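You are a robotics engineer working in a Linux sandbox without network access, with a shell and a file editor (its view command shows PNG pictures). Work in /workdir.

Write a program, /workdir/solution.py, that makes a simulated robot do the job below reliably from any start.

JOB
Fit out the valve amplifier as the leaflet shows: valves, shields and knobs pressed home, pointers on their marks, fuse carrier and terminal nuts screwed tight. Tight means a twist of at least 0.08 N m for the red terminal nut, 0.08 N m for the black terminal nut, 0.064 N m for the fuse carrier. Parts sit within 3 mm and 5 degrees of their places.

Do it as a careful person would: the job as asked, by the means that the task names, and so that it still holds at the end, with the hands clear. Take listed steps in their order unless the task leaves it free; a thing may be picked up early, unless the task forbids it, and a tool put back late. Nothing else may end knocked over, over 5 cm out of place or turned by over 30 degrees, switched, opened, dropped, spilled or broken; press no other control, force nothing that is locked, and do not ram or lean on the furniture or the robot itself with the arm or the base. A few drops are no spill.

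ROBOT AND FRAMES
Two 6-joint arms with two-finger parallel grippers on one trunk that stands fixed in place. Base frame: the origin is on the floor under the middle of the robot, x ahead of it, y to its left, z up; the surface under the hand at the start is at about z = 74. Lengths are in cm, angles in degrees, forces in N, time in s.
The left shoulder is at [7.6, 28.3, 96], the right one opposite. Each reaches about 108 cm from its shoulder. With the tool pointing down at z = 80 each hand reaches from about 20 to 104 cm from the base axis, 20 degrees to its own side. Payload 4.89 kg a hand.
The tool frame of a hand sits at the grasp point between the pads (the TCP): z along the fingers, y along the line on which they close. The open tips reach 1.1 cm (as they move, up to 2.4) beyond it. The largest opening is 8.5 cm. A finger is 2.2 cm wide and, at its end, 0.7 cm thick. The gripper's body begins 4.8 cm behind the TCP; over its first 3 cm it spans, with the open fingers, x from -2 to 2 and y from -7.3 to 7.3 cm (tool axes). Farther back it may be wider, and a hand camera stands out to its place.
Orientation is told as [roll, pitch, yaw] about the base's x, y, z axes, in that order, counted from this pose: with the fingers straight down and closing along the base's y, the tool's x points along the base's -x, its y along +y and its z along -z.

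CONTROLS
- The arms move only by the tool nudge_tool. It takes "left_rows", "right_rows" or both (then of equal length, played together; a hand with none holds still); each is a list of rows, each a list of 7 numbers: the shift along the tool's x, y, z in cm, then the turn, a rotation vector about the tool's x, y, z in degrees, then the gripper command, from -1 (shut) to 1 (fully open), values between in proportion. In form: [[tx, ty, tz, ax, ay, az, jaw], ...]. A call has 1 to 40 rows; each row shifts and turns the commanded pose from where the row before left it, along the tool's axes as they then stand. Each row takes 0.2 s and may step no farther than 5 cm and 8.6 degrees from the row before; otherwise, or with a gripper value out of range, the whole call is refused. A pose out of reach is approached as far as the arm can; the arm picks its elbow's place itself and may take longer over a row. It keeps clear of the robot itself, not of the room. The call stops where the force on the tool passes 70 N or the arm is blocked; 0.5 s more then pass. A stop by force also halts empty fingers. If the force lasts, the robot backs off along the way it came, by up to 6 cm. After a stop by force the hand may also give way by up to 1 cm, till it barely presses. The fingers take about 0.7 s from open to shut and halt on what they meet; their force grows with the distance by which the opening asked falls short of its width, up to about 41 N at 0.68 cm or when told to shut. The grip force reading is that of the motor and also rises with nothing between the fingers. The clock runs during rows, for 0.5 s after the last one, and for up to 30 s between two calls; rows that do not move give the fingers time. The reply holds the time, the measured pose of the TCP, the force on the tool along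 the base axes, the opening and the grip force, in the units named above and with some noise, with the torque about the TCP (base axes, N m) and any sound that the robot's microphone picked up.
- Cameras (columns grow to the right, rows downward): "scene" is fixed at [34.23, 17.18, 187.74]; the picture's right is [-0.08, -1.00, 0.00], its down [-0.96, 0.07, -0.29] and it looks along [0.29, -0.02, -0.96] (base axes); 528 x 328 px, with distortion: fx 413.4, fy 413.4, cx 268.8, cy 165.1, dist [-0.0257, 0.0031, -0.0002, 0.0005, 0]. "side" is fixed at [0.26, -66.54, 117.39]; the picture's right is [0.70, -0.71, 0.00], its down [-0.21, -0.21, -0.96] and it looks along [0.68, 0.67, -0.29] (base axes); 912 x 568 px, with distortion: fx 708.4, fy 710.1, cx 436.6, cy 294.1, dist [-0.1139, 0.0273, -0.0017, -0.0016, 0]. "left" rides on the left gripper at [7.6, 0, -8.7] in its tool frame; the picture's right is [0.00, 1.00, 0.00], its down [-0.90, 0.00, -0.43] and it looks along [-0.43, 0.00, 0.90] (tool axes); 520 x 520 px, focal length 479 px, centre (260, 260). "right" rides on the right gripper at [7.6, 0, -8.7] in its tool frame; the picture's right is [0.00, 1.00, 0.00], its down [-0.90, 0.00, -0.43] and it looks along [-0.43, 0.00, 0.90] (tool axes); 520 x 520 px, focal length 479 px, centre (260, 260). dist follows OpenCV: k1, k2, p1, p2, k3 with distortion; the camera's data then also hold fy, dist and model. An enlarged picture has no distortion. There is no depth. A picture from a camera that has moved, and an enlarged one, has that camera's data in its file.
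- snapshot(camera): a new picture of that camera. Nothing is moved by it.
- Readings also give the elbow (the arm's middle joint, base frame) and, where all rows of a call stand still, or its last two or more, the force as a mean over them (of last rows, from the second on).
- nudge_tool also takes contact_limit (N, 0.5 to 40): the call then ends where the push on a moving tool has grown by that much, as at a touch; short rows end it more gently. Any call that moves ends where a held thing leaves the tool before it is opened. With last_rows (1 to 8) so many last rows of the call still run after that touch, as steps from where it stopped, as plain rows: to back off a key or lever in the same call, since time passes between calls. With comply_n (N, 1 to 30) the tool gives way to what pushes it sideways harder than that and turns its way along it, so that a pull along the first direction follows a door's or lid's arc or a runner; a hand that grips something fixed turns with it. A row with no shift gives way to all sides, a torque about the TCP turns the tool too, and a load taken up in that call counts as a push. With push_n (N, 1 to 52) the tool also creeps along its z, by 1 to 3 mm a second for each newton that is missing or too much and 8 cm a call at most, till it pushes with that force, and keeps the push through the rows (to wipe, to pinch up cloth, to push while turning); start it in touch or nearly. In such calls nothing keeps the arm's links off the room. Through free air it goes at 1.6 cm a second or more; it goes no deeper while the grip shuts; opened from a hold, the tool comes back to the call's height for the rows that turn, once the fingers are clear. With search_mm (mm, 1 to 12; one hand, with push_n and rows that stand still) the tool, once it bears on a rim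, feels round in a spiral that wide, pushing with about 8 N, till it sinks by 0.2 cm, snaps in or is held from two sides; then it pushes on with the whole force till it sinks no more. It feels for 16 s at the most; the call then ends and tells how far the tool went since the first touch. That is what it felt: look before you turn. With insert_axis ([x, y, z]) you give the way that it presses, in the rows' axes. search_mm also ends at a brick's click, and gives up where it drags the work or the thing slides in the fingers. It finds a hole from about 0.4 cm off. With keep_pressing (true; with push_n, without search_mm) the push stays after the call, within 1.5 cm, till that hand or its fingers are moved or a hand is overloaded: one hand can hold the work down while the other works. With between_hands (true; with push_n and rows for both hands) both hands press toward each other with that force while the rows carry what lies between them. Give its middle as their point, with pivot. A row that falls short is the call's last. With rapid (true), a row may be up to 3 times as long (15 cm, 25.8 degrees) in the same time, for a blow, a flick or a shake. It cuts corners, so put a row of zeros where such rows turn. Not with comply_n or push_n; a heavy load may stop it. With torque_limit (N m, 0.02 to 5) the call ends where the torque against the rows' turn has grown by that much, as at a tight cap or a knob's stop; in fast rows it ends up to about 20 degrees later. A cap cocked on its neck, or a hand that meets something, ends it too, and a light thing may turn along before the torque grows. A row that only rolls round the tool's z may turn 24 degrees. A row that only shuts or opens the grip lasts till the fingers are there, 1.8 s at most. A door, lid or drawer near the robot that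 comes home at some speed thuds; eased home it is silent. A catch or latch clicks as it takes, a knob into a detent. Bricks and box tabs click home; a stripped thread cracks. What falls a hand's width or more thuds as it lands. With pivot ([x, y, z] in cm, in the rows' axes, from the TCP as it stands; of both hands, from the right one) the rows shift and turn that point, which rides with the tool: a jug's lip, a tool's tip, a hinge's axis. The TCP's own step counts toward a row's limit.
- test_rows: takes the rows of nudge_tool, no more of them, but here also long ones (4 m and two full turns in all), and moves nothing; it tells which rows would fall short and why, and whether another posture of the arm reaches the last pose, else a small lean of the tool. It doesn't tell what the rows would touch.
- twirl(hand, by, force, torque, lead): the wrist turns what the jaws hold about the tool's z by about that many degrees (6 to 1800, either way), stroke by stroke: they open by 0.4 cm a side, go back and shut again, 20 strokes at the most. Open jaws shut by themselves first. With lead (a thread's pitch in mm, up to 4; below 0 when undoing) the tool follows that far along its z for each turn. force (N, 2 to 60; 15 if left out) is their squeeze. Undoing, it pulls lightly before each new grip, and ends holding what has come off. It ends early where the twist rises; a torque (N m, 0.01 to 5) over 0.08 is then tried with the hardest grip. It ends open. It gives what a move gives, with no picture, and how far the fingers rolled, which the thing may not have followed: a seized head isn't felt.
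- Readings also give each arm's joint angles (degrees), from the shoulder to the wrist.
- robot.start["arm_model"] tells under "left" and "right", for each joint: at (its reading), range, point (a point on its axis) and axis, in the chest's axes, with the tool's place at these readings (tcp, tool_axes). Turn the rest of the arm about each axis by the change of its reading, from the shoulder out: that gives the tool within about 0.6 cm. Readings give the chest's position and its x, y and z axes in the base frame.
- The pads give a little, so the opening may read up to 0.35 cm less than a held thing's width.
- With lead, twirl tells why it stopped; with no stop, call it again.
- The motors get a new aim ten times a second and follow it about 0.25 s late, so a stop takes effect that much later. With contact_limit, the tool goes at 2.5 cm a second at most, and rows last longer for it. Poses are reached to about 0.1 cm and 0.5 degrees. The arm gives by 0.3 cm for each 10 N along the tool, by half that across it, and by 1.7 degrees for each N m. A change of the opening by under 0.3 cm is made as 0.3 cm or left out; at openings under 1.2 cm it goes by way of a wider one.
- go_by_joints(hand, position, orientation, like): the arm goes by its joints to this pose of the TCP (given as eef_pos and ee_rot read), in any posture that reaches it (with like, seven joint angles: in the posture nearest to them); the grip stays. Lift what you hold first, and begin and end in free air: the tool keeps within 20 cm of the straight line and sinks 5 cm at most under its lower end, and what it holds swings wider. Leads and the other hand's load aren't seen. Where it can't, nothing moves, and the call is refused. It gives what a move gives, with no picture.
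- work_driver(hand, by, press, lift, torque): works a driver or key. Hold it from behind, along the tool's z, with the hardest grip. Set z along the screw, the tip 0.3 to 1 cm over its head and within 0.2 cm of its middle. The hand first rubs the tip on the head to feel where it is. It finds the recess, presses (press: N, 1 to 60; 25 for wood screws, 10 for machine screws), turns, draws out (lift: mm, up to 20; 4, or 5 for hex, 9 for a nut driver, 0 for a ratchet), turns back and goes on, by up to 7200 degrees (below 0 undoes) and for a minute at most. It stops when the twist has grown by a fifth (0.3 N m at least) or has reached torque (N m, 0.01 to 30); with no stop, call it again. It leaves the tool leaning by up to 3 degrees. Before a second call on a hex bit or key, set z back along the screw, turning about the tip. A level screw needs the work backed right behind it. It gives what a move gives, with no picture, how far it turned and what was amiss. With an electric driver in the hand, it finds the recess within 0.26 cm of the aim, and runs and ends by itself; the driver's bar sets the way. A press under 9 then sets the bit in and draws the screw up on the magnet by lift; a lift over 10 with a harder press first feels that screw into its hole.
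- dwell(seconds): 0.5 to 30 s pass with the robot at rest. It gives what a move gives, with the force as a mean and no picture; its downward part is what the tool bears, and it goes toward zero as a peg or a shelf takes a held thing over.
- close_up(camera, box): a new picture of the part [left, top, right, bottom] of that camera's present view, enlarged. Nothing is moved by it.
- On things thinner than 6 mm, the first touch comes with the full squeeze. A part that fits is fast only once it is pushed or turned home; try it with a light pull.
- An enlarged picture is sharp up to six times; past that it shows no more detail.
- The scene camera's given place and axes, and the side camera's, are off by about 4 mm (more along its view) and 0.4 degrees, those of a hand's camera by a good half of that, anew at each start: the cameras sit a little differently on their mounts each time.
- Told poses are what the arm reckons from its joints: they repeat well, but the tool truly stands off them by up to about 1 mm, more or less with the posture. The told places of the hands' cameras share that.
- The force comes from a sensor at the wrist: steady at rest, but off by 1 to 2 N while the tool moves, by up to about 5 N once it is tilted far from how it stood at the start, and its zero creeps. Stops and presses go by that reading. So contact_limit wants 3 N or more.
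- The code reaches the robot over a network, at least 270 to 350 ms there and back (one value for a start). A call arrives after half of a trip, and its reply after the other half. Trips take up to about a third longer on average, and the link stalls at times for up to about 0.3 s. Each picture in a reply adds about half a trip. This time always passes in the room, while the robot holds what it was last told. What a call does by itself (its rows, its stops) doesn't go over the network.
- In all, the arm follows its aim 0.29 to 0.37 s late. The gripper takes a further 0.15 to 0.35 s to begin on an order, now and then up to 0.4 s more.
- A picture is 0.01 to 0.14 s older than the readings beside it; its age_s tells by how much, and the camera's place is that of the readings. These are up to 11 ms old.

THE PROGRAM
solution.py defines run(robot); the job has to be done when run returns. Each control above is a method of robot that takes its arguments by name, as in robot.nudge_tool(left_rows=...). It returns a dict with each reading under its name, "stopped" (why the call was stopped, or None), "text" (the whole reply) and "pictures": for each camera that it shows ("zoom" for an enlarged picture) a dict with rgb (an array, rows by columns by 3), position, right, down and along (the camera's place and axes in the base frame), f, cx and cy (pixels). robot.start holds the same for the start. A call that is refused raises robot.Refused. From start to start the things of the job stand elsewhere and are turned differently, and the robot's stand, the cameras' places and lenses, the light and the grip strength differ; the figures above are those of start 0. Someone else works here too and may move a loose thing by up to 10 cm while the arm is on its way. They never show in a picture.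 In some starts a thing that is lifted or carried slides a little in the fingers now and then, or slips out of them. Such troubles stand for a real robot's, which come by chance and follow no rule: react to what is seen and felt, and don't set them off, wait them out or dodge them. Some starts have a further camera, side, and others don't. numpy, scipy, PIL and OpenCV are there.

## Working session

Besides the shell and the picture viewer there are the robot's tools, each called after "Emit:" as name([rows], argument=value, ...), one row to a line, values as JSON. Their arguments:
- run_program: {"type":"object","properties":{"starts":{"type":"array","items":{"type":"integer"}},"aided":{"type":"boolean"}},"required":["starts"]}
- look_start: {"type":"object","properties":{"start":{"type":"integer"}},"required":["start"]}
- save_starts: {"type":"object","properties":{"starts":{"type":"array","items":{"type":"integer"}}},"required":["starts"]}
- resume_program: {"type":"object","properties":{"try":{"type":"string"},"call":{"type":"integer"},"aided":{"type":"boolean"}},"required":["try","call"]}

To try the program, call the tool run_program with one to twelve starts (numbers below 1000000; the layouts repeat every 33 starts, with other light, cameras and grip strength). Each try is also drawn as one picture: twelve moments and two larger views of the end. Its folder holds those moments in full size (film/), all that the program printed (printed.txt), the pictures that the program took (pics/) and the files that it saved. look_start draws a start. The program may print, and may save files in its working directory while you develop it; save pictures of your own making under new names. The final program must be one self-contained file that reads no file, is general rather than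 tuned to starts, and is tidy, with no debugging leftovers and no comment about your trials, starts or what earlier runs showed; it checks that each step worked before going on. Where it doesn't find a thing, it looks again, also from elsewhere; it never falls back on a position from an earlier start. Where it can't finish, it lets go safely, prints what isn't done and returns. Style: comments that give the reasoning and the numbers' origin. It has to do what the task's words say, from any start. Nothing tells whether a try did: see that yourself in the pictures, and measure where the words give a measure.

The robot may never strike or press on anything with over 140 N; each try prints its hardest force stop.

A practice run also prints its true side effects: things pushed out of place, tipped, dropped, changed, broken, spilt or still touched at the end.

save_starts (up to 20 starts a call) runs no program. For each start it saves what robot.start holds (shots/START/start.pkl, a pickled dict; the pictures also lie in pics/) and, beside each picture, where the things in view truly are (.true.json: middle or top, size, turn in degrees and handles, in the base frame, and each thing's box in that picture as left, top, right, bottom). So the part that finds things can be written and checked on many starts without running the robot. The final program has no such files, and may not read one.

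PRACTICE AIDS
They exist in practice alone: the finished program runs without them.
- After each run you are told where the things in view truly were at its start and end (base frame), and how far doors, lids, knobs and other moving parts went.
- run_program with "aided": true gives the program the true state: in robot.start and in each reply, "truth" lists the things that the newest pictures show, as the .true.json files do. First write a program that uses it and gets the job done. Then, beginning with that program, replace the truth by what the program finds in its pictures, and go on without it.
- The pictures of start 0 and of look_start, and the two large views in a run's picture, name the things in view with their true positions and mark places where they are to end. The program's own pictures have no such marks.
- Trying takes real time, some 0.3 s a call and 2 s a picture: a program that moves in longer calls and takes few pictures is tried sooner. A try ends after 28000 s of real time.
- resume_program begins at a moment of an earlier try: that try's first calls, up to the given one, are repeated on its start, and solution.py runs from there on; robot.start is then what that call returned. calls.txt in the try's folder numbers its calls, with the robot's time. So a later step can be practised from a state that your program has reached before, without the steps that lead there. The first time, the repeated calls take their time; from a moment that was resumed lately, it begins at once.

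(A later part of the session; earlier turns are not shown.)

```bash
cd /workdir; cat src/40_bench.py src/50_views.py src/55_colours.py
```

```text
# ----------------------------------------------------------------------------
# The bench
# ----------------------------------------------------------------------------

# The table, the board with its racks and the chassis start in the same places towards
# each other. They are given in the bench frame: its origin is on the table under
# the middle of the chassis, and x runs from the front of the chassis to its rear.
# The sizes are measured in the hand cameras' pictures.
TABLE_HEIGHT = 74.0
MAT, DECK = 0.8, 6.0
TABLE = ((-48, 36), (-61.5, 61.5), (-5, 0))
BOARD = ((-20.5, 12.5), (-41, 41), (0, MAT))
GREEN_MAT = ((-20, 12), (-40.5, 40.5), (0, MAT + 0.01))
RACKS = [((3.5, 8.5), (20, 40), (MAT, 2.2)), ((3.5, 8.5), (-35, -22), (MAT, 2.2)),
         ((-5.8, -2.2), (23.5, 36), (MAT, 3.0)), ((-5.8, -2.2), (-27.5, -22.5), (MAT, 3.0))]
# The holes in the racks: x, y, the height of the rim, and the radius.
RACK_HOLES = np.array([(6, y, 2.2, 1.07) for y in (23, 30, 37, -25, -32)]
                      + [(-4, 33.5, 3.0, 0.65), (-4, -25, 3.0, 0.65), (-4, 25.5, 3.0, 0.35)])
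CHASSIS = ((-10, 10), (-17, 17), (MAT, DECK))
CREAM_DECK = ((-9.8, 9.8), (-15.5, 15.5), (MAT, DECK + 0.01))
TRANSFORMERS = [((3.3, 9.3), (-1.4, 6), (DECK, 12.2)), ((3.3, 9.3), (7.5, 15), (DECK, 12.2))]

# The seats on the chassis: what each is and where it stands.
Seat = namedtuple("Seat", "name shape x y")
RED_POST = Seat("red post", POST, 6.8, -7.0)
BLACK_POST = Seat("black post", POST, 6.8, -13.0)
HOLDER = Seat("fuse holder", FUSE_HOLDER, -6.8, 14.2)
SHAFTS = [Seat(name + " shaft", SHAFT, -6.6, y)
          for name, y in (("volume", -13.2), ("treble", -7.8), ("bass", -2.4))]
PREAMPS = [Seat(name + " preamp socket", SMALL_SOCKET, -6.8, y)
           for name, y in (("left", 8.8), ("right", 3.4))]
RECTIFIER_SOCKET = Seat("rectifier socket", POWER_SOCKET, -0.8, 13.0)
POWERS = [Seat(f"power socket {k + 1}", POWER_SOCKET, -0.8, y)
          for k, y in enumerate((6.2, 0.2, -5.8, -11.8))]
SEATS = [RED_POST, BLACK_POST, HOLDER, RECTIFIER_SOCKET] + SHAFTS + PREAMPS + POWERS

# The leaflet's steps. For each kind of part: the heights of its foot over the deck
# where it first meets its seat and where it is home. For a threaded one also how far
# the thread draws it down, and the twist to give it: half as much again as the job
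# asks for, as a margin for the error of the wrist's reading.
Step = namedtuple("Step", "shape seats rim home thread torque", defaults=[0, None])
STEPS = [Step(RED_NUT, [RED_POST], 2.2, 0.8, 0.65, 0.12),
         Step(BLACK_NUT, [BLACK_POST], 2.2, 0.8, 0.65, 0.12),
         Step(FUSE_CARRIER, [HOLDER], 2.2, 0.2, 0.3, 0.096),
         Step(KNOB, SHAFTS, 1.6, 0.3),
         Step(SMALL_VALVE, PREAMPS, 0.9, 0.2),
         Step(SHIELD, PREAMPS, 5.6, 0.05),
         Step(RECTIFIER, [RECTIFIER_SOCKET], 1.2, 0.1),
         Step(POWER_VALVE, POWERS, 1.2, 0.1)]
THREAD_PITCH = 1.0  # in mm
# The job allows 0.3 cm and 5 degrees; the rest is left for the error of measuring.
HOME_TOLERANCE, ANGLE_TOLERANCE = 0.25, 3.5
KIT = [step.shape for step in STEPS for _ in step.seats]

# The leaflet is a card stand behind the chassis, whose place varies. Its frame is
# at the middle of the front foot; the printed face leans back over a base sheet.
LEAFLET_HALF_WIDTH, LEAFLET_DEPTH, LEAFLET_SLANT, LEAFLET_LEAN = 20.8, 17.5, 30.5, 27.0

# The robot's shoulder beam and column, in the base frame.
TRUNK = box(IDENTITY, (-20, 14), (-50, 50), (0, 100))


def within(xy, extent, margin=0.0):
    (x0, x1), (y0, y1), _ = extent
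    x, y = xy[..., 0], xy[..., 1]
    return (x > x0 - margin) & (x < x1 + margin) & (y > y0 - margin) & (y < y1 + margin)


def ground_height(xy):
    """The height of what a thing would rest on, in the bench frame."""
    height = np.zeros(xy.shape[:-1])
    for extent in [BOARD, *RACKS, CHASSIS, *TRANSFORMERS]:
        height = np.where(within(xy, extent), extent[2][1], height)
    return height


def level_frame(x, y, z, yaw):
    p = np.stack(np.broadcast_arrays(x, y, z), -1).astype(float)
    return Pose(p, turn(np.asarray(yaw, float)[..., None] * UP))


def leaflet_face(frame):
    """The frame of the printed face: z runs up along it."""
    return Pose(frame.p, frame.R @ turn(LEAFLET_LEAN * Y))


class Bench:
    """Where the fixed things stand, and what is known of the loose ones."""

    def __init__(self, frame=None):
        self.frame = frame
        self.dragged = IDENTITY  # how far the chassis, which stands loose, has shifted since
        self.leaflet = None
        self.cloths = []
        self.parts = []

    @property
    def chassis(self):
        return compose(self.frame, self.dragged)

    def drag_chassis(self, by):
        """Notes a shift of the chassis, along its own axes, with all that is on it."""
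        back = inverse(self.chassis)
        self.dragged = compose(self.dragged, by)
        for part in self.parts:
            if part.seat:
                part.pose = compose(compose(self.chassis, back), part.pose)

    def at(self, x, y, z):
        return self.frame.p + np.stack(np.broadcast_arrays(x, y, z), -1) @ self.frame.R.T

    def local(self, points):
        return (points - self.frame.p) @ self.frame.R

    def foot_of(self, seat):
        return self.chassis.p + self.chassis.R @ (seat.x, seat.y, DECK)

    def home(self, step, seat):
        """The pose of a part that is home. A knob's mark is straight behind its shaft."""
        return Pose(self.foot_of(seat) + step.home * UP, self.chassis.R)

    def pointer_error(self, part):
        """How far a knob must turn, seen from above, to point at its mark."""
        if part.shape is not KNOB:
            return 0.0
        return wrap(bearing(self.chassis.R[:, 0]) - bearing(part.pose.R[:, 0]))

    def misfit(self, part, step):
        """What looks wrong about a part on its seat, or None. Till it is fast, it may well stand high."""
        if abs(self.pointer_error(part)) > ANGLE_TOLERANCE:
            return "points beside its mark"
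        if angle(part.axis, UP) > ANGLE_TOLERANCE:
            return "leans"
        if part.fast and part.pose.p[2] > self.home(step, part.seat).p[2] + HOME_TOLERANCE:
            return "stands too high"
        return None

    def flaw(self, part, step):
        """What is still wrong with a part on its seat, or None."""
        if part.fast:
            return self.misfit(part, step)
        return "is not tight" if step.thread else "has not snapped in"

    def on_seat(self, step, seat):
        return next((a for a in self.parts if a.shape is step.shape and a.seat is seat), None)

    def loose(self, shape=None):
        return [a for a in self.parts if a.seat is None and shape in (None, a.shape)]

    def missing(self):
        """The shapes of the parts whose places are not known."""
        shapes = list(KIT)
        for part in self.parts:
            shapes.remove(part.shape)
        return shapes

    def furniture(self):
        solids = [box(frame, *extent, material) for frame, material, extents in (
            (self.frame, "wood", [TABLE, BOARD, *RACKS]), (self.frame, "mat", [GREEN_MAT]),
            (self.chassis, None, [CHASSIS, *TRANSFORMERS]), (self.chassis, "deck", [CREAM_DECK]))
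            for extent in extents]
        if self.leaflet is None:
            # Not measured yet: allow for wherever it may stand behind the chassis.
            foot, half_width = Pose(self.at(12.5, 0, 0), self.frame.R), LEAFLET_HALF_WIDTH + 8
        else:
            foot, half_width = self.leaflet, LEAFLET_HALF_WIDTH + 0.3
        width = (-half_width, half_width)
        return solids + [box(leaflet_face(foot), (-0.3, 3), width, (-1, LEAFLET_SLANT + 0.5)),
                         box(foot, (0, LEAFLET_DEPTH + 0.5), width, (0, 0.2))]

    def obstacles(self, but=()):
        """Everything solid on the bench, but for some seats and parts."""
        solids = self.furniture() + [TRUNK]
        for seat in SEATS:
            if seat not in but:
                solids += [cylinder(self.chassis, seat.x, seat.y, a.r0, (DECK + a.s0, DECK + a.s1))
                           for a in seat.shape.sections]
        for part in self.parts:
            if part not in but:
                solids += part.solids()
        return solids
# ----------------------------------------------------------------------------
# Pictures
# ----------------------------------------------------------------------------

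RANDOM = np.random.default_rng(0)
GROUNDS = [None, "wood", "mat", "deck"]


class View:
    """A picture and its camera. Colours are kept as logarithms, so that light,
    shade and the camera's colour cast only add to them."""

    def __init__(self, picture, source, mount=IDENTITY):
        self.source, self.blockers = source, []
        self.f = picture["f"]
        self.centre = np.array([picture["cx"], picture["cy"]]) - 0.5
        rgb = np.asarray(picture["rgb"], np.float32)
        if "dist" in picture:
            lens = np.array([[self.f, 0, self.centre[0]], [0, picture["fy"], self.centre[1]], [0, 0, 1]])
            ideal = lens.copy()
            ideal[1, 1] = self.f
            rgb = cv2.undistort(rgb, lens, np.array(picture["dist"], float), None, ideal)
        self.size = np.array(rgb.shape[1::-1])
        # The offset keeps the grain of near-black pixels from counting as contrast.
        self.colour = np.log(cv2.GaussianBlur(rgb, (0, 0), 0.9) + 10)
        axes = np.array([picture["right"], picture["down"], picture["along"]], float).T
        self.told = Pose(np.array(picture["position"], float), Rotation.from_matrix(axes).as_matrix())
        self.camera = compose(self.told, mount)
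        # For a hand's camera: the tool's pose by the camera's data, and by the arm's reading.
        self.tool = self.reading = compose(self.told, inverse(CAMERA))

    def aim(self, pose):
        """A pose seen in the picture, as the arm's readings would tell it."""
        return compose(compose(self.reading, inverse(self.tool)), pose)

    def project(self, points):
        """Pixels, and depths along the camera's axis."""
        q = (points - self.camera.p) @ self.camera.R
        depth = np.maximum(q[..., 2], 0.1)
        return self.centre + q[..., :2] * (self.f / depth)[..., None], depth

    def frames(self, pixels, margin=2):
        return (np.abs(pixels - (self.size - 1) / 2) < (self.size - 1) / 2 - margin).all(-1)

    def expect(self, solids):
        """Works out, for every other pixel, how far off the first of these solids
        (or of the robot's own parts) is, and what it is made of."""
        u, v = np.meshgrid(*(np.arange(0, a, 2) for a in self.size))
        rays = np.dstack([(np.dstack([u, v]) - self.centre) / self.f, np.ones(u.shape)]) @ self.camera.R.T
        self.depth = np.full(u.shape, np.inf)
        self.ground = np.zeros(u.shape, int)
        for solid in self.blockers + solids:
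            pixels, depth = self.project(solid.corners())
            if depth.max() > 0.1:
                (u0, v0), (u1, v1) = np.clip([pixels.min(0) / 2, pixels.max(0) / 2 + 2], 0, 999).astype(int)
                part = np.s_[v0:v1, u0:u1] if depth.min() > 0.1 else np.s_[:, :]
                entry = solid.entry(self.camera.p, rays[part])
                self.ground[part][entry < self.depth[part]] = GROUNDS.index(solid.material)
                self.depth[part] = np.minimum(self.depth[part], entry)

    def shows(self, points):
        """Which points are in the picture and not behind what is expected there."""
        pixels, depth = self.project(points)
        u, v = np.moveaxis(np.clip(pixels / 2 + 0.5, 0, self.size // 2 - 1).astype(int), -1, 0)
        return self.frames(pixels) & (depth < self.depth[v, u] + 0.6)

    def across(self, pixels, tangents):
        """The unit normals, in the picture, of edges with these tangents."""
        t = tangents @ self.camera.R
        along = t[..., :2] - (pixels - self.centre) * (t[..., 2:] / self.f)
        return unit(np.stack([along[..., 1], -along[..., 0]], -1))


def sample(image, pixels):
    """The image at these pixels, interpolated."""
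    count, width = pixels[..., 0].size, 1024
    flat = np.zeros((count + width - count % width, 2), np.float32)
    flat[:count] = pixels.reshape(-1, 2)
    values = cv2.remap(image, flat.reshape(-1, width, 2), None, cv2.INTER_LINEAR,
                       borderMode=cv2.BORDER_REPLICATE)
    return values.reshape(len(flat), -1)[:count].reshape(pixels.shape[:-1] + image.shape[2:])


def climb(score, guesses, spread, rounds=6, tries=40):
    """Improves each guess by random steps that shrink; gives guesses and scores."""
    rows = np.arange(len(guesses))
    for k in range(rounds):
        steps = RANDOM.standard_normal((len(guesses), tries, guesses.shape[1]))
        steps[:, 0] = 0
        trials = guesses[:, None] + steps * np.array(spread) * 0.7 ** k
        scores = score(trials.reshape(-1, guesses.shape[1])).reshape(-1, tries)
        guesses, best = trials[rows, scores.argmax(1)], scores.max(1)
    return guesses, best


def grid(*ranges):
    return np.array(list(itertools.product(*ranges)), float)


def crispness(view, points, tangents, width):
    """For each point, from 0 to 1: is there an edge within `width` cm of it?"""
    pixels, depth = view.project(points)
    step = view.across(pixels, tangents) * np.maximum(width * view.f / depth, 1.2)[..., None]
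    contrast = length(sample(view.colour, pixels + step) - sample(view.colour, pixels - step))
    return contrast / (contrast + 0.2)


Edges = namedtuple("Edges", "points normals offsets strengths pixel")


def find_edges(view, points, tangents, reach):
    """Looks up to `reach` cm to either side of each expected edge for the real
    one. Gives for each the direction in which it looked, how far along that the
    edge lies, its contrast (0 where there is none) and the size of a pixel."""
    pixels, depth = view.project(points)
    normals = view.across(pixels, tangents)
    pixel = depth / view.f
    span = max(reach / np.median(pixel), 2.5)
    steps = np.arange(-np.ceil(span) - 2, np.ceil(span) + 2.1)
    line = pixels[:, None] + steps[:, None] * normals[:, None]
    # Two lines side by side: their mean has less grain, and their difference
    # tells an edge that runs the wrong way.
    aside = 1.2 * np.stack([normals[:, 1], -normals[:, 0]], -1)[:, None]
    one, other = sample(view.colour, line + aside), sample(view.colour, line - aside)
    both = one + other
    contrast = length(both[:, 2:] - both[:, :-2]) / 4
    askew = length(one - other)[:, 1:-1] / 2.4
    before, here, after = contrast[:, :-2], contrast[:, 1:-1], contrast[:, 2:]
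    is_edge = (here > before) & (here >= after) & (askew[:, 1:-1] < 0.7 * here)
    steps = steps[2:-2]
    merit = is_edge * np.sqrt(here) * np.exp(-0.7 * (steps / span) ** 2)
    best = np.arange(len(points)), merit.argmax(1)
    before, here, after = before[best], here[best], after[best]
    offsets = steps[best[1]] + 0.5 * (after - before) / np.maximum(2 * here - before - after, 1e-6)
    found = is_edge[best] & view.frames(pixels, 4)
    ahead = -dot(normals, pixels - view.centre)[:, None] / view.f
    return Edges(points, np.hstack([normals, ahead]) @ view.camera.R.T,
                 np.where(found, offsets * pixel, 0), np.where(found, here, 0), pixel)


def support(found, tolerance=0.045):
    """The share of the expected edges that are there: clear, and within about a
    pixel plus the tolerance."""
    if not found:
        return 0.0
    offsets, strengths, pixel = (np.concatenate([e[k] for e in found]) for k in (2, 3, 4))
    return float(np.mean(strengths / (strengths + 0.03) * np.exp(-offsets ** 2 / (pixel ** 2 + tolerance ** 2) / 2)))


def slopes(edges, about):
    """How each edge moves with a shift (cm) and a turn (radians) about a point."""
    return np.hstack([edges.normals, np.cross(edges.points - about, edges.normals)])


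def moved(pose, twist, about):
    R = turn(np.degrees(twist[3:]))
    return Pose(about + R @ (pose.p - about) + twist[:3], R @ pose.R)


def robust_step(jacobian, edges, tolerance, drift, leeway):
    """The change of the unknowns that brings the model's edges onto the found
    ones. Edges that stay more than `tolerance` off hardly count. The unknowns
    have drifted so far from what was expected, and have this much leeway."""
    offsets, strengths, pixel = (np.concatenate([e[k] for e in edges]) for k in (2, 3, 4))
    # A clear edge is good to about a pixel, since neighbouring samples err alike.
    trust = (strengths / (strengths + 0.03)) ** 2 / (pixel ** 2 + 0.02 ** 2)
    prior = 1 / np.asarray(leeway, float) ** 2
    step = np.zeros(len(prior))
    for scale in (2.0, 1.4, 1.0, 1.0):
        left = (offsets - jacobian @ step) / (scale * np.maximum(tolerance, pixel))
        weighted = jacobian.T * (trust / (1 + left ** 2) ** 2)
        step = np.linalg.solve(weighted @ jacobian + np.diag(prior), weighted @ offsets - prior * drift)
    return step
# ----------------------------------------------------------------------------
# Colours
# ----------------------------------------------------------------------------

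# Brightness, warmth (red over blue) and greenness, all as logarithms, measured in
# the hand cameras' pictures with their cast taken out. Shade only lowers the first.
GROUND_HUES = np.array([(0, 0, 0), (0, 0.44, 0.03), (-0.57, -0.02, 0.17), (0.08, 0.19, 0)])
# Warmth and greenness of each material, and how far each scatters.
CHROMAS = {"wood": (0.44, 0.03, 0.08, 0.035), "mat": (-0.02, 0.17, 0.06, 0.04),
           "mat's edge": (0.21, 0.1, 0.09, 0.035), "deck": (0.19, 0, 0.05, 0.025),
           "grey": (0.03, -0.035, 0.1, 0.04), "red": (1.06, -0.46, 0.25, 0.1),
           "brown": (0.72, -0.18, 0.17, 0.06)}


def hues(view):
    r, g, b = np.moveaxis(cv2.GaussianBlur(view.colour, (0, 0), 0.8)[::2, ::2], -1, 0)
    return np.dstack([(r + g + b) / 3, r - b, g - (r + b) / 2])


def colour_cast(views):
    """What one camera and the light add to all hues, from the bench's known colours."""
    return np.median(np.vstack([(hues(view) - GROUND_HUES[view.ground])[view.ground > 0][::7]
                                for view in views]), 0)


def classify(view, cast):
    """Gives the view its tints: how much each pixel looks like each of TINTS. A last
    channel tells where that means anything, which is in front of a known ground."""
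    light, warmth, greenness = np.moveaxis(hues(view) - cast, -1, 0)
    odds = {name: np.exp(-((warmth - w) / dw) ** 2 / 2 - ((greenness - g) / dg) ** 2 / 2)
            for name, (w, g, dw, dg) in CHROMAS.items()}
    odds["deck"] *= view.ground == GROUNDS.index("deck")
    odds["strange"] = np.full(light.shape, np.exp(-4.5 ** 2 / 2))
    total = sum(odds.values())
    tints = {name: a / total for name, a in odds.items()}
    tints["dark"] = tints["grey"] * np.clip(0.7 - (light + 0.3) / 0.6, 0.3, 1)
    tints["steel"] = tints["grey"] * np.clip((light + 0.9) / 0.5, 0.1, 1)
    # Glass mirrors what is round it, so an anode may be no more than darker than the ground.
    darker = np.clip((GROUND_HUES[view.ground, 0] - light - 0.25) / 0.4, 0, 0.8)
    tints["dim"] = np.maximum(tints["dark"], darker * (1 - tints["strange"]))
    known = view.ground > 0
    view.tints = np.dstack([tints[name] * known for name in TINTS] + [known]).astype(np.float32)


def tints_at(views, points):
    """The mean tints at these points over the views that show them; the last
    channel is the number of those views."""
    total = np.zeros(points.shape[:-1] + (len(TINTS) + 1,))
    for view in views:
        shown = view.shows(points)
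        if shown.any():
            total[shown] += sample(view.tints, view.project(points[shown])[0] / 2)
    total[..., :-1] /= total[..., -1:] + 0.1
    return total
```

```bash
cd /workdir; cat src/70_arms.py
```

```text
# ----------------------------------------------------------------------------
# Moving the arms
# ----------------------------------------------------------------------------

# Per row: a little under the 5 cm and 8.6 degrees that nudge_tool allows.
FREE_STEP, CARRY_STEP, NEAR_STEP, TURN_STEP = 4.7, 3.5, 2.0, 8.2
MAX_ROWS = 40
# Room kept on the way. The arm cuts corners and lags, by up to a centimetre.
TRAVEL_ROOM = 1.6
# The growth of the force that counts as a touch; the sensor is off by 2 N on the move.
TOUCH = 4.5

# Where an idle hand waits: off the table's front corner, out of the other one's way.
PARKED = {hand: Pose(np.array([33, SIDE[hand] * 58, TABLE_HEIGHT + 30]), tool_axes(0, 0, 0)) for hand in HANDS}

# Directions from which a camera may look at a place: up to 66 degrees off the vertical.
LOOKOUTS = np.array([UP] + [
    np.cos(np.radians(lean)) * UP + np.sin(np.radians(lean)) * heading(a)
    for lean in (11, 22, 33, 44, 55, 66) for a in middles(min(lean // 2 + 1, 20)) * 360])


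def line(start, end):
    """The straight path between two poses, as a function of 0..1."""
    about = turn_between(start.R, end.R)
    return lambda t: Pose(start.p + t[:, None] * (end.p - start.p), start.R @ turn(t[:, None] * about))


def joint_path(hand, poses):
    """The path through these poses that is straight in the joints, so that it
    stays within reach and within the joints' ranges."""
    joints = posture(hand, stack(poses)).joints
    way = np.append(0, np.cumsum(length(np.diff(joints, axis=0) * [1, 1, 1, 0.4, 0.4, 0.2]) + 1e-6))
    return lambda t: tool_pose(hand, np.stack([np.interp(t * way[-1], way, q) for q in joints.T], -1))


def paced(path, step):
    """Poses along a path, a row apart, with a gentle start and end."""
    t = np.linspace(0, 1, 301)
    poses = path(t)
    effort = np.maximum(length(np.diff(poses.p, axis=0)) / step,
                        length(turn_between(poses.R[:-1], poses.R[1:])) / TURN_STEP)
    effort = np.append(0, np.cumsum(effort + 1e-9))
    for count in itertools.count(1):
        pace = np.minimum(1, 0.4 * np.minimum(np.arange(count) + 1, count - np.arange(count)))
        if pace.sum() >= effort[-1]:
            return path(np.interp(np.cumsum(pace) * effort[-1] / pace.sum(), effort, t))


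def inward(hand, point):
    """The level direction from a point to the arm's shoulder."""
    return unit((SHOULDER * [1, SIDE[hand], 1] - point) * [1, 1, 0])


def raised(hand, pose, height):
    """The pose lifted to this height, and drawn towards the shoulder as far as it
    must be to stay within reach."""
    p = pose.p + max(height - pose.p[2], 0) * UP + np.arange(0, 30, 0.5)[:, None] * inward(hand, pose.p)
    reached = posture(hand, Pose(p, np.broadcast_to(pose.R, (len(p), 3, 3)))).slack > -1
    return Pose(p[reached.argmax()], pose.R) if reached.any() else pose


class Link:
    """The robot's controls and its newest readings."""

    def __init__(self, robot):
        self.robot, self.reading = robot, robot.start
        self.snaps = 0  # how often a push fit was heard to go home

    def call(self, control, **arguments):
        try:
            reply = getattr(self.robot, control)(**arguments)
        except self.robot.Refused as refusal:
            raise Trouble(f"{control} was refused: {refusal}") from None
        if "left_eef_pos" in reply:
            self.reading = reply
        self.snaps += "snap" in str(reply.get("heard"))
        return reply


class Arm:
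    def __init__(self, hand, link, bench):
        self.hand, self.link, self.bench = hand, link, bench
        self.other = None
        self.asked_opening = FULL_OPENING
        self.held, self.held_width = None, 0.0
        self.mount = IDENTITY  # how the camera sits against its told place

    def read(self, name):
        return np.array(self.link.reading[f"{self.hand}_{name}"], float)

    @property
    def pose(self):
        return Pose(self.read("eef_pos"), tool_axes(*self.read("ee_rot")))

    @property
    def opening(self):
        return float(np.clip(self.read("grip_width"), 0, FULL_OPENING))

    def solids(self):
        return arm_solids(self.hand, self.pose, self.opening)

    def load(self):
        """What the hand holds, where it is now."""
        return self.held and Part(self.held.shape, compose(self.pose, self.held.pose))

    def obstacles(self):
        # While the other arm works, this one gives it a wide berth: the robot's own
        # guard stops the arms well before they would touch.
        berth = 5.0 if self.other.held else 0.0
        other = [replace(solid, half=solid.half + berth) for solid in self.other.solids()]
        return self.bench.obstacles() + self.bench.cloths + other

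    def room(self, poses, obstacles, opening=None, with_load=True):
        """For each pose, the least gap between the obstacles and the arm, the
        hand and what it carries; -1 if it is out of reach."""
        centres, radii = hand_spheres(opening or (self.opening if self.held else self.asked_opening))
        if self.held and with_load:
            load, load_radii = self.held.spheres()
            centres, radii = np.vstack([centres, load]), np.append(radii, load_radii)
        arm_centres, arm_radii = arm_spheres(self.hand, poses)
        gap = clearance(obstacles, np.concatenate([place(poses, centres), arm_centres], -2),
                        np.append(radii, arm_radii))
        return np.where(posture(self.hand, poses).slack > -5, gap, -1)

    def rows(self, *legs):
        """Rows from the present pose through these stacks of poses."""
        p, R = map(np.concatenate, zip(stack([self.pose]), *legs))
        shifts = (np.diff(p, axis=0)[:, None] @ R[:-1])[:, 0]
        return [self.row(*step) for step in zip(shifts, turn_between(R[:-1], R[1:]))]

    def row(self, shift=(0, 0, 0), about=(0, 0, 0)):
        jaw = np.clip(2 * self.asked_opening / FULL_OPENING - 1, -1, 1)
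        return [float(a) for a in (*shift, *about, jaw)]

    def nudge(self, rows, **options):
        for first in range(0, len(rows), MAX_ROWS):
            reply = self.link.call("nudge_tool", **{self.hand + "_rows": rows[first:first + MAX_ROWS]},
                                   **options)
            if reply["stopped"]:
                break
        return reply

    def follow(self, path, step):
        """Runs along a path through free air, and checks that it got there."""
        poses = paced(path, step)
        reply = self.nudge(self.rows(poses) + [self.row()])
        self.check_grip()
        if reply["stopped"]:
            raise Trouble(f"the {self.hand} arm was stopped on its way: {reply['stopped']}")
        if length(self.pose.p - poses.p[-1]) > 1.5:
            raise Trouble(f"the {self.hand} arm fell short of where it was sent")

    def move(self, goal, step=NEAR_STEP):
        self.follow(line(self.pose, goal), step)

    def feel(self, start, goal, step):
        """Goes to a start close by and from there straight to the goal, unless it
        touches something first; tells whether it did."""
        legs = paced(line(self.pose, start), step), paced(line(start, goal), step)
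        reply = self.nudge(self.rows(*legs), contact_limit=TOUCH)
        self.check_grip()
        return bool(reply["stopped"])

    def push(self, force, **search):
        """Pushes straight down with this force, and eases off again. Gives the
        height of the fingertips under the load."""
        down = -self.pose.R[2]
        self.nudge([self.row()] * 8, push_n=force, insert_axis=down.tolist(), **search)
        self.check_grip()
        height = self.pose.p[2] - tip_reach(self.opening) * down[2]
        # The arm gives 0.3 cm for each 10 N. A search takes that load off by itself.
        if not search:
            self.nudge([self.row(-0.016 * force * down)] * 2)
        return height

    def grip(self, opening):
        self.asked_opening = opening
        return self.nudge([self.row()])

    def take(self, part):
        """Notes a part that the fingers have shut on, and so drawn into their middle plane."""
        by_ends = abs(part.axis[1]) > 0.7
        pose = swung(part.pose, unit(part.axis * (Y if by_ends else X + UP)), part.middle)
        self.held, self.held_width = Part(part.shape, shifted(pose, -part.middle * Y)), self.opening

    def holds(self):
        return self.opening > 0.6 * self.held_width

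    def check_grip(self):
        if self.held and not self.holds():
            raise Trouble(f"the {self.held.shape.name} has slipped out of the fingers")

    def twirl(self, degrees, torque):
        """Turns what is between the fingers along its thread. Gives how far the fingers
        rolled before the twist rose to this torque, or None if it never did."""
        reply = self.link.call("twirl", hand=self.hand, by=degrees, force=15, torque=torque,
                               lead=float(np.sign(degrees)) * THREAD_PITCH)
        self.asked_opening = self.opening
        return abs(reply["fingers rolled"]) if "torque" in (reply["stopped"] or "") else None

    def in_the_open(self, pose, obstacles):
        """The pose, lifted straight up out of a narrow place if it is in one."""
        lifted = stack([raised(self.hand, pose, pose.p[2] + k) for k in range(12)])
        room = self.room(lifted, obstacles)
        room[np.minimum.accumulate(room) < min(room[0], 0.5) - 0.3] = -1
        return pick_out(lifted, np.minimum(room, TRAVEL_ROOM).argmax())

    def route(self, start, goal, obstacles):
        """The lowest free path between two poses, or None. A low path is short,
        and what may slip from the fingers on it does not fall far."""
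        ends = self.room(stack([start, goal]), obstacles) - 0.15
        halfway = pick_out(joint_path(self.hand, [start, goal])(np.array([0.5])), 0)
        for height, back in ((0, 0), (8, 0), (13, 0), (18, 0), (23, 0), (18, 15), (29, 0),
                             (29, 15), (36, 0), (36, 25), (45, 10)):
            height += TABLE_HEIGHT
            stops = [start, raised(self.hand, start, height), raised(self.hand, goal, height), goal]
            if back:
                stops.insert(2, raised(self.hand, shifted(halfway, -back * X), height))
            path = joint_path(self.hand, stops)
            poses = path(np.linspace(0, 1, 70))
            # Near its ends a path can't have more room than they have.
            wanted = np.minimum.reduce([np.full(70, TRAVEL_ROOM)] + [
                room + 0.15 * length(poses.p - end.p) for room, end in zip(ends, (start, goal))])
            if (self.room(poses, obstacles) >= wanted).all():
                return path
        return None

    def try_travel(self, goal):
        """Goes to the goal if there is a free way; tells whether there was. Narrow
        places are left and entered in moves of their own, which cut no corners."""
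        obstacles = self.obstacles()
        start, end = (self.in_the_open(pose, obstacles) for pose in (self.pose, goal))
        path = self.route(start, end, obstacles)
        if path is not None:
            if length(start.p - self.pose.p) > 0.5:
                self.move(start)
            self.follow(path, CARRY_STEP if self.held else FREE_STEP)
            if length(end.p - goal.p) > 0.5:
                self.move(goal)
        return path is not None

    def travel(self, goal):
        if not self.try_travel(goal):
            raise Trouble(f"there is no free way for the {self.hand} arm")

    def park(self):
        if length(self.pose.p - PARKED[self.hand].p) > 5:
            self.travel(PARKED[self.hand])

    def look_at(self, target, distance, cost, facing=None):
        """Goes to the best free pose from which the camera looks at the target; tells whether
        there is one. `cost` rates the camera's places; 1 is worth as much as a 120 degree move."""
        rolls = np.arange(0, 360, 30)
        eyes = np.repeat(target + distance * LOOKOUTS, len(rolls), 0)
        axes = axes_about(unit(target - eyes), X) @ turn(np.tile(rolls, len(LOOKOUTS))[:, None] * UP)
        poses = compose(Pose(eyes, axes), inverse(CAMERA))
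        there = posture(self.hand, poses)
        way = np.abs(there.joints - posture(self.hand, self.pose).joints).max(-1)
        costs = np.repeat(cost(target + distance * LOOKOUTS), len(rolls)) + way / 120
        if facing is not None:
            costs += angle(axes[..., 1] * [1, 1, 0], facing) / 30
        order = [k for k in np.argsort(costs) if there.slack[k] > 2 and np.isfinite(costs[k])]
        obstacles = self.obstacles()
        for first in range(0, len(order), 30):
            batch = pick_out(poses, order[first:first + 30])
            free = self.room(batch, obstacles, FULL_OPENING) > TRAVEL_ROOM + 0.6
            if free.any() and self.try_travel(pick_out(batch, free.argmax())):
                return True
        return False

    def picture(self, enlarged=False):
        if enlarged:
            picture = self.link.call("close_up", camera=self.hand, box=[130, 130, 390, 390])["pictures"]["zoom"]
        else:
            picture = self.link.call("snapshot", camera=self.hand)["pictures"][self.hand]
        view = View(picture, self.hand, self.mount)
        view.reading = self.pose
        view.blockers = finger_solids(view.tool, self.opening) + self.other.solids()
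        return view
```

```bash
cd /workdir; cat src/75_plans.py
```

```text
# ----------------------------------------------------------------------------
# Choosing how to take a part from one place to another
# ----------------------------------------------------------------------------

# A part is held across its diameter, so its axis lies in the pads' plane. The slant
# is the angle from the tool's z to the part's foot, towards the camera. With a slant
# of 45 degrees a lying part is picked up and stood upright with the hand leaning
# equally far, and the camera sees its foot. Only to get it out of a tight spot may a
# short part be held by its two ends; such a grip has no slant.
Grips = namedtuple("Grips", "held width slant cost")
# `pick` and `put` are the tool's poses at the two ends, each with the pose from
# which the hand comes in. `goal` is where that leaves the part.
Stop = namedtuple("Stop", "tool above")
Plan = namedtuple("Plan", "cost hand pick put goal opening width")

# How finely grips are tried: the step of the roll about the part's axis, the depths of
# the part's axis behind the fingertips, and the room left between pad and part as the
# hand comes down. In a tight spot a pad may graze the part, which then rolls aside.
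Search = namedtuple("Search", "roll_step depths rooms")
ROOMY = Search(15, (0.05, 0.3, 0.6, 1.0, 1.4, 1.9), (0.55, 0.3))
TIGHT = Search(6, (0.05, 0.25, 0.45, 0.7), (0.25, 0.1))
# The hand comes down on a part, and leaves it, from this far off.
APPROACH = 5.0
# To shove a part, the fingers come down this far behind it.
SHOVE_GAP = 0.4
# A cloth's outline is measured to about half a centimetre, and a pad is 0.7 cm thick.
CLOTH_ROOM = 0.2
# Straight ahead and about halfway out, both arms can lean the hand any way.
EASY_PLACE = (50, 0)
# A plan costs about 1 with room to spare. From this cost on it is a last resort: the
# fingers would shut on a cloth, or the like has already failed twice.
POOR_PLAN = 4.5


@lru_cache
def grips_of(shape, search):
    """The ways to hold a shape. A grip is the better, the longer the line on which
    the pads touch it, even if they are 1.5 mm off their aim."""
    s = np.arange(0.025, shape.length, 0.05)
    radii = np.array([shape.radius_at(a) for a in s])
    # Pins, domes and a nut's collar are no places to hold; a fuse's stem is, at a pinch.
    holdable = radii > (0 if shape is FUSE_CARRIER and search is TIGHT else min(0.85 * shape.radius, 1.4))
    heights = np.arange(shape.length - 0.15, 0, -0.6 if shape.length > 5 else -0.3)
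    found = []
    for slant, height, depth in itertools.product(range(-135, 181, 15), heights, search.depths):
        R = turn((180 + slant) * Y)
        across, inward = np.abs((s - height) * R[0, 2]), depth - (s - height) * R[2, 2]
        # How far inside the pad's outline each point of the axis lies.
        inside = np.minimum.reduce([PAD_HALF_WIDTH - across, inward, PAD_LENGTH - inward])
        radius = radii[inside > -0.1].max()
        touched = (inside > 0.15) & (radii > radius - 0.06) & holdable
        held = Pose((tip_reach(2 * radius) - depth) * UP - height * R[:, 2], R)
        if touched.sum() > 5 and clearance(Part(shape, held).solids(), *hand_spheres(2 * radius + 0.5)) > 0.2:
            # A grip also suffers from being far off the middle, and from being at the pads' very edge.
            cost = (1.2 * max(1 - 0.05 * touched.sum() / min(2.6, 0.75 * shape.length), 0)
                    + 0.2 * max(abs(s[touched].mean() - shape.length / 2) - 1.5, 0)
                    + 1.5 * max(min(0.8, 0.6 * radius) - inside[touched].max(), 0))
            found.append((held, round(2 * radius, 2), slant, cost))
    if search is TIGHT and shape in (RED_NUT, BLACK_NUT, FUSE_CARRIER, KNOB, SHIELD):
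        for x, depth in itertools.product((0, -0.6, 0.6), search.depths[-2:]):
            foot = np.array([x, -shape.length / 2, tip_reach(shape.length) - depth])
            found.append((Pose(foot, axes_about(Y)), shape.length, np.nan, 1.5 + abs(x) - depth))
    held, *rest = zip(*found)
    return Grips(stack(held), *map(np.array, rest))


@lru_cache
def padded_hand(width, room):
    """The hand's spheres with the fingers open, but reaching as far as when they shut
    on this width. They are enlarged by a margin that grows from nothing at the tips."""
    centres, radii = hand_spheres(width + 2 * room)
    centres = centres + (tip_reach(width) - tip_reach(width + 2 * room)) * UP
    behind_tips = tip_reach(width) - centres[:, 2]
    return centres, radii + min(0.8, 2.7 * room) * np.clip((behind_tips - 2) / 8, 0, 1)


class Planner:
    def __init__(self, bench):
        self.bench = bench
        self.failed = []  # poses of the tool in which something did not work

    def obstacles(self, hand, but):
        other = HANDS[1 - HANDS.index(hand)]
        return self.bench.obstacles(but) + arm_solids(other, PARKED[other], FULL_OPENING)

    def rate(self, hand, tools, widths, room, obstacles):
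        """The cost of each of these poses of the tool; infinite where it can't be."""
        slack = posture(hand, tools).slack
        lean = angle(tools.R[..., 2], -UP)
        costs = 0.6 * (lean / 60) ** 2 + np.clip(6 - slack, 0, 6) / 12
        costs[(slack < -1) | (lean > 80)] = np.inf
        for tool in self.failed:
            costs += 1.5 * ((length(tools.p - tool.p) < 1.5) & (dot(tools.R[..., 2], tool.R[:, 2]) > 0.98)
                            & (np.abs(dot(tools.R[..., 1], tool.R[:, 1])) > 0.9))
        for width in np.unique(widths):
            centres, radii = padded_hand(width, room)
            # The fingertips rule out most poses, so they are tried first.
            these, tips = (widths == width) & np.isfinite(costs), centres[:, 2] > tip_reach(width) - 1
            spheres = place(pick_out(tools, these), centres[tips]), radii[tips]
            # A cloth that lies at the fingertips may be pinched and carried along.
            pinches = clearance(self.bench.cloths, *spheres) < CLOTH_ROOM
            costs[these] += np.where(clearance(obstacles, *spheres) > room / 6, POOR_PLAN * pinches, np.inf)
            these &= np.isfinite(costs)
            poses = pick_out(tools, these)
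            arm_centres, arm_radii = arm_spheres(hand, poses)
            spheres = np.concatenate([place(poses, centres), arm_centres], -2), np.append(radii, arm_radii + 1)
            gap = clearance(obstacles, *spheres)
            # To the rest of the hand a cloth gives way, but it is better left alone.
            into_cloth = np.maximum(0.5 - clearance(self.bench.cloths, *spheres), 0)
            costs[these] += np.where((gap > room / 6) & (into_cloth < 2.5),
                                     2 * np.maximum(0.45 - gap, 0) + 1.2 * into_cloth, np.inf)
        return costs

    def stop(self, hand, tool, part, width, room, obstacles, upright_only=False):
        """The stop at this pose of the tool, or None. The open hand must be able to
        come in past the part, and the part to leave with the hand: straight up if
        that can be, else along the fingers."""
        centres, radii = padded_hand(width, room)
        load, load_radii = part.spheres()
        for way in (UP, -tool.R[:, 2])[:1 if upright_only else 2]:
            wish = shifted(tool, APPROACH * way)
            above = raised(hand, shifted(wish, (tool.p[2] - wish.p[2]) * UP), wish.p[2])
            poses = line(tool, above)(np.linspace(0, 1, 6))
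            gaps = clearance(obstacles, load + (poses.p - tool.p)[:, None], load_radii)
            if (length(above.p - wish.p) < 1.6 and gaps.min() > min(gaps[0], 0) - 0.15
                    and clearance(obstacles + part.solids(), place(poses, centres), radii).min() > 0):
                return Stop(tool, above)
        return None

    def transfer(self, part, goals, search=ROOMY, limit=POOR_PLAN, slants=None, keyed=False, but=()):
        """The best plan that brings the part to one of the goals, which are pairs of a
        pose and a cost, or None. Unless it is keyed, it may roll about its axis."""
        grips = grips_of(part.shape, search)
        chosen = np.isin(grips.slant, slants) | (slants is None)
        held, widths = pick_out(grips.held, chosen), grips.width[chosen]
        hold = inverse(Pose(held.p[:, None], held.R[:, None]))
        rolled = axes_about(part.axis) @ turn(np.arange(0, 360, search.roll_step)[:, None] * UP)
        picks = compose(Pose(part.pose.p, rolled), hold)
        own = np.repeat(grips.cost[chosen, None], len(rolled), 1)
        if keyed:
            # The pointer stands out from a knob's side, so it should not lie under a pad.
            own += 1.5 * (np.abs(dot(picks.R[..., 1], part.pose.R[:, 0])) > 0.75)
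        widths = np.broadcast_to(widths[:, None], own.shape)
        best, least = None, limit
        for room, hand in itertools.product(search.rooms, HANDS):
            obstacles = self.obstacles(hand, [part, *but])
            taking = own + ROOMY.rooms[0] - room + self.rate(hand, picks, widths, room, obstacles)
            rows = np.nonzero(taking.min(1) < least)[0]
            for goal, goal_cost in goals if len(rows) else ():
                puts = compose(Pose(goal.p, goal.R @ part.pose.R.T @ rolled), pick_out(hold, rows))
                putting = goal_cost + self.rate(hand, puts, widths[rows], room, obstacles)
                costs = taking[rows][:, :, None] + putting[:, None]
                if keyed:
                    costs[:, ~np.eye(len(rolled), dtype=bool)] = np.inf
                costs = costs.reshape(len(rows), -1)
                for k in np.argsort(costs.min(1))[:12]:
                    if costs[k].min() >= least:
                        break
                    i, j = divmod(costs[k].argmin(), len(rolled))
                    width = widths[rows[k], 0]
                    pick = self.stop(hand, pick_out(picks, (rows[k], i)), part, width, room, obstacles)
                    put = pick and self.stop(hand, pick_out(puts, (k, j)), Part(part.shape, goal),
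                                             width, room, obstacles, upright_only=True)
                    if put:
                        least = costs[k].min()
                        best = Plan(least, hand, pick, put, goal, width + 2 * room, width)
        return best

    def onto_seat(self, part, step, seat):
        """A plan that takes the part straight to its seat, or None. A threaded one
        only has to be set on its thread; it can be taken afresh to turn it."""
        goal = shifted(self.bench.home(step, seat), step.thread * UP)
        knob = part.shape is KNOB
        return self.transfer(part, [(goal, 0)], limit=np.inf, slants=[0] if knob else range(61), keyed=knob)

    def from_above(self, part, tips, width, room, rolls=(0,), closing=None):
        """The best hand to come down on a part, with the fingertips at this point when
        they are this far apart, and its stop. It must be free to roll on by these angles, and should
        close along this direction. Beyond an upright hand's reach it may lean a little."""
        best, least = (None, None), np.inf
        for hand, lean in itertools.product(HANDS, np.arange(0, 12, 1.5)):
            obstacles = self.obstacles(hand, [part, part.seat])
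            axes = turn(lean * np.cross(UP, inward(hand, part.top))) @ tool_axes(0, 0, 0)
            axes = axes @ turn(np.arange(0, 360, 15)[:, None] * UP)
            tools = Pose(tips - tip_reach(width) * axes[..., 2], axes)
            costs = lean / 3 + self.rate(hand, tools, np.full(len(axes), width), room, obstacles)
            costs = np.mean([np.roll(costs, -roll // 15) for roll in rolls], 0)
            costs += np.abs(posture(hand, tools).joints[:, 5] - rolls[-1] / 2) / 400
            if closing is not None:
                costs += 3 * np.abs(dot(axes[..., 0], closing))
            if costs.min() < least:
                tool = pick_out(tools, costs.argmin())
                best, least = (hand, Stop(tool, raised(hand, tool, tool.p[2] + APPROACH))), costs.min()
        return best

    def put_down(self, hand, held, width):
        """The best stop at which the part in this hand can be set down on the table."""
        obstacles, rolls = self.obstacles(hand, []), turn(np.arange(0, 360, 10)[:, None] * UP)
        best, least = None, np.inf
        for goal, goal_cost in self.resting_goals(held):
            tools = compose(Pose(goal.p, goal.R @ rolls), inverse(held.pose))
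            # Set down from 3 mm up, a part comes to no harm, and the fingers may be just as far past it.
            costs = goal_cost + self.rate(hand, shifted(tools, 0.3 * UP), np.full(len(rolls), width), 0.55, obstacles)
            if costs.min() < least:
                tool = pick_out(tools, costs.argmin())
                best, least = Stop(tool, shifted(tool, APPROACH * UP)), costs.min()
        if best is None:
            raise Trouble(f"the {held.shape.name} can't be set down as it is held")
        return best

    def free_place(self, part):
        """A level place in front of the board that both hands reach with ease, clear of other things."""
        span = part.shape.length / 2 + 2
        xy = grid(np.arange(TABLE[0][0] + span + 3, BOARD[0][0] - span, 1.5), np.arange(-36, 37, 3))
        points = self.bench.at(*xy.T, 0)
        others = [solid for other in self.bench.parts if other is not part for solid in other.solids()]
        crowding = 3 - clearance(others + self.bench.cloths, points[:, None] + UP, span + 3)
        return points[(crowding + length(points[:, :2] - EASY_PLACE) / 20).argmin()]

    def resting_goals(self, part):
        """Poses in which the part can rest at a free place. A stubby one should stand."""
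        shape, spot = part.shape, self.free_place(part)
        goals = [(Pose(spot, np.eye(3)), 0)] if shape.stubby else []
        for axis in heading(middles(8) * 360):
            foot = spot + shape.radius * UP - axis * shape.length / 2
            goals.append((Pose(foot, axes_about(axis)), 5 * shape.stubby))
        return goals

    def aside(self, part, limit=POOR_PLAN, but=()):
        """A plan that lays the part down where it can be taken in any way, or None."""
        goals = self.resting_goals(part)
        return (self.transfer(part, goals, ROOMY, limit, but=but)
                or self.transfer(part, goals, TIGHT, limit, but=but))

    def next_move(self, part, step, seat):
        """The plan to carry out next, or None, and whether it ends on the seat: a detour
        by way of a free place pays if the straight way needs a very poor grip."""
        straight = self.onto_seat(part, step, seat)
        if straight and straight.cost < 2.6:
            return straight, True
        aside = self.aside(part)
        if straight and aside:
            before, part.pose = part.pose, aside.goal
            onward = self.onto_seat(part, step, seat)
            part.pose = before
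            if not onward or aside.cost + onward.cost + 0.8 > straight.cost:
                return straight, True
        elif straight and straight.cost < POOR_PLAN:
            return straight, True
        return aside, False

    def in_the_way(self, part):
        """A loose neighbour that keeps the hand from this part and can be taken away."""
        def nearness(other):
            return clearance(other.solids(), *part.spheres()) + length(other.middle - part.middle) / 10

        for other in sorted((a for a in self.bench.loose() if a is not part), key=nearness)[:3]:
            if self.aside(part, but=[other]) and self.aside(other):
                return other
        return None

    def way_out(self, part):
        """A plan to shove a part over its ground to where it can be taken, or None. The
        fingers come down behind it a little apart, so that it can't slip past them."""
        start, (centres, radii) = part.pose, part.spheres()
        if abs(part.axis[2]) > 0.5 and not part.shape.stubby:
            return None
        width, plans = round(1.2 * part.shape.radius, 1), []
        for way in heading(bearing(part.axis) + np.arange(0, 360, 45)):
            behind = (dot(centres - part.middle, way) - radii).min() - PAD_HALF_WIDTH - SHOVE_GAP
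            tips = np.append((part.middle + behind * way)[:2], (centres[:, 2] - radii).min() + 0.5)
            hand, stop = self.from_above(part, tips, width, 0.05, closing=np.cross(way, UP))
            for distance in (3, 6, 9) if hand else ():
                shifts, obstacles = np.linspace(0, distance, 9)[:, None] * way, self.obstacles(hand, [part])
                path, tools = (Pose(a.p + shifts, np.tile(a.R, (9, 1, 1))) for a in (start, stop.tool))
                # The part must not get any closer to what it touches already, though a cloth gives way.
                gaps = [clearance(solids, centres + 0.2 * UP + shifts[:, None], radii)
                        for solids in (obstacles, self.bench.cloths)]
                hand_cost = self.rate(hand, tools, np.full(9, width), 0.05, obstacles).mean()
                if (any(gap.min() < min(gap[0], 0) - give for gap, give in zip(gaps, (0.1, 0.7)))
                        or np.ptp(float_height(self.bench, part.shape, path)) > 0.2 or np.isinf(hand_cost)
                        or not within(self.bench.local(part.middle + shifts[-1]), TABLE, -part.shape.length)):
                    break
                part.pose = pick_out(path, -1)
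                if onward := self.aside(part):
                    # Shoved across its axis, a part that lies rolls on.
                    cost = onward.cost + hand_cost / 4 + distance / 10 + 2 * length(np.cross(way, part.axis))
                    plans.append(Plan(cost, hand, stop, None, part.pose, width, width))
                part.pose = start
        return min(plans, key=lambda plan: plan.cost, default=None)
```

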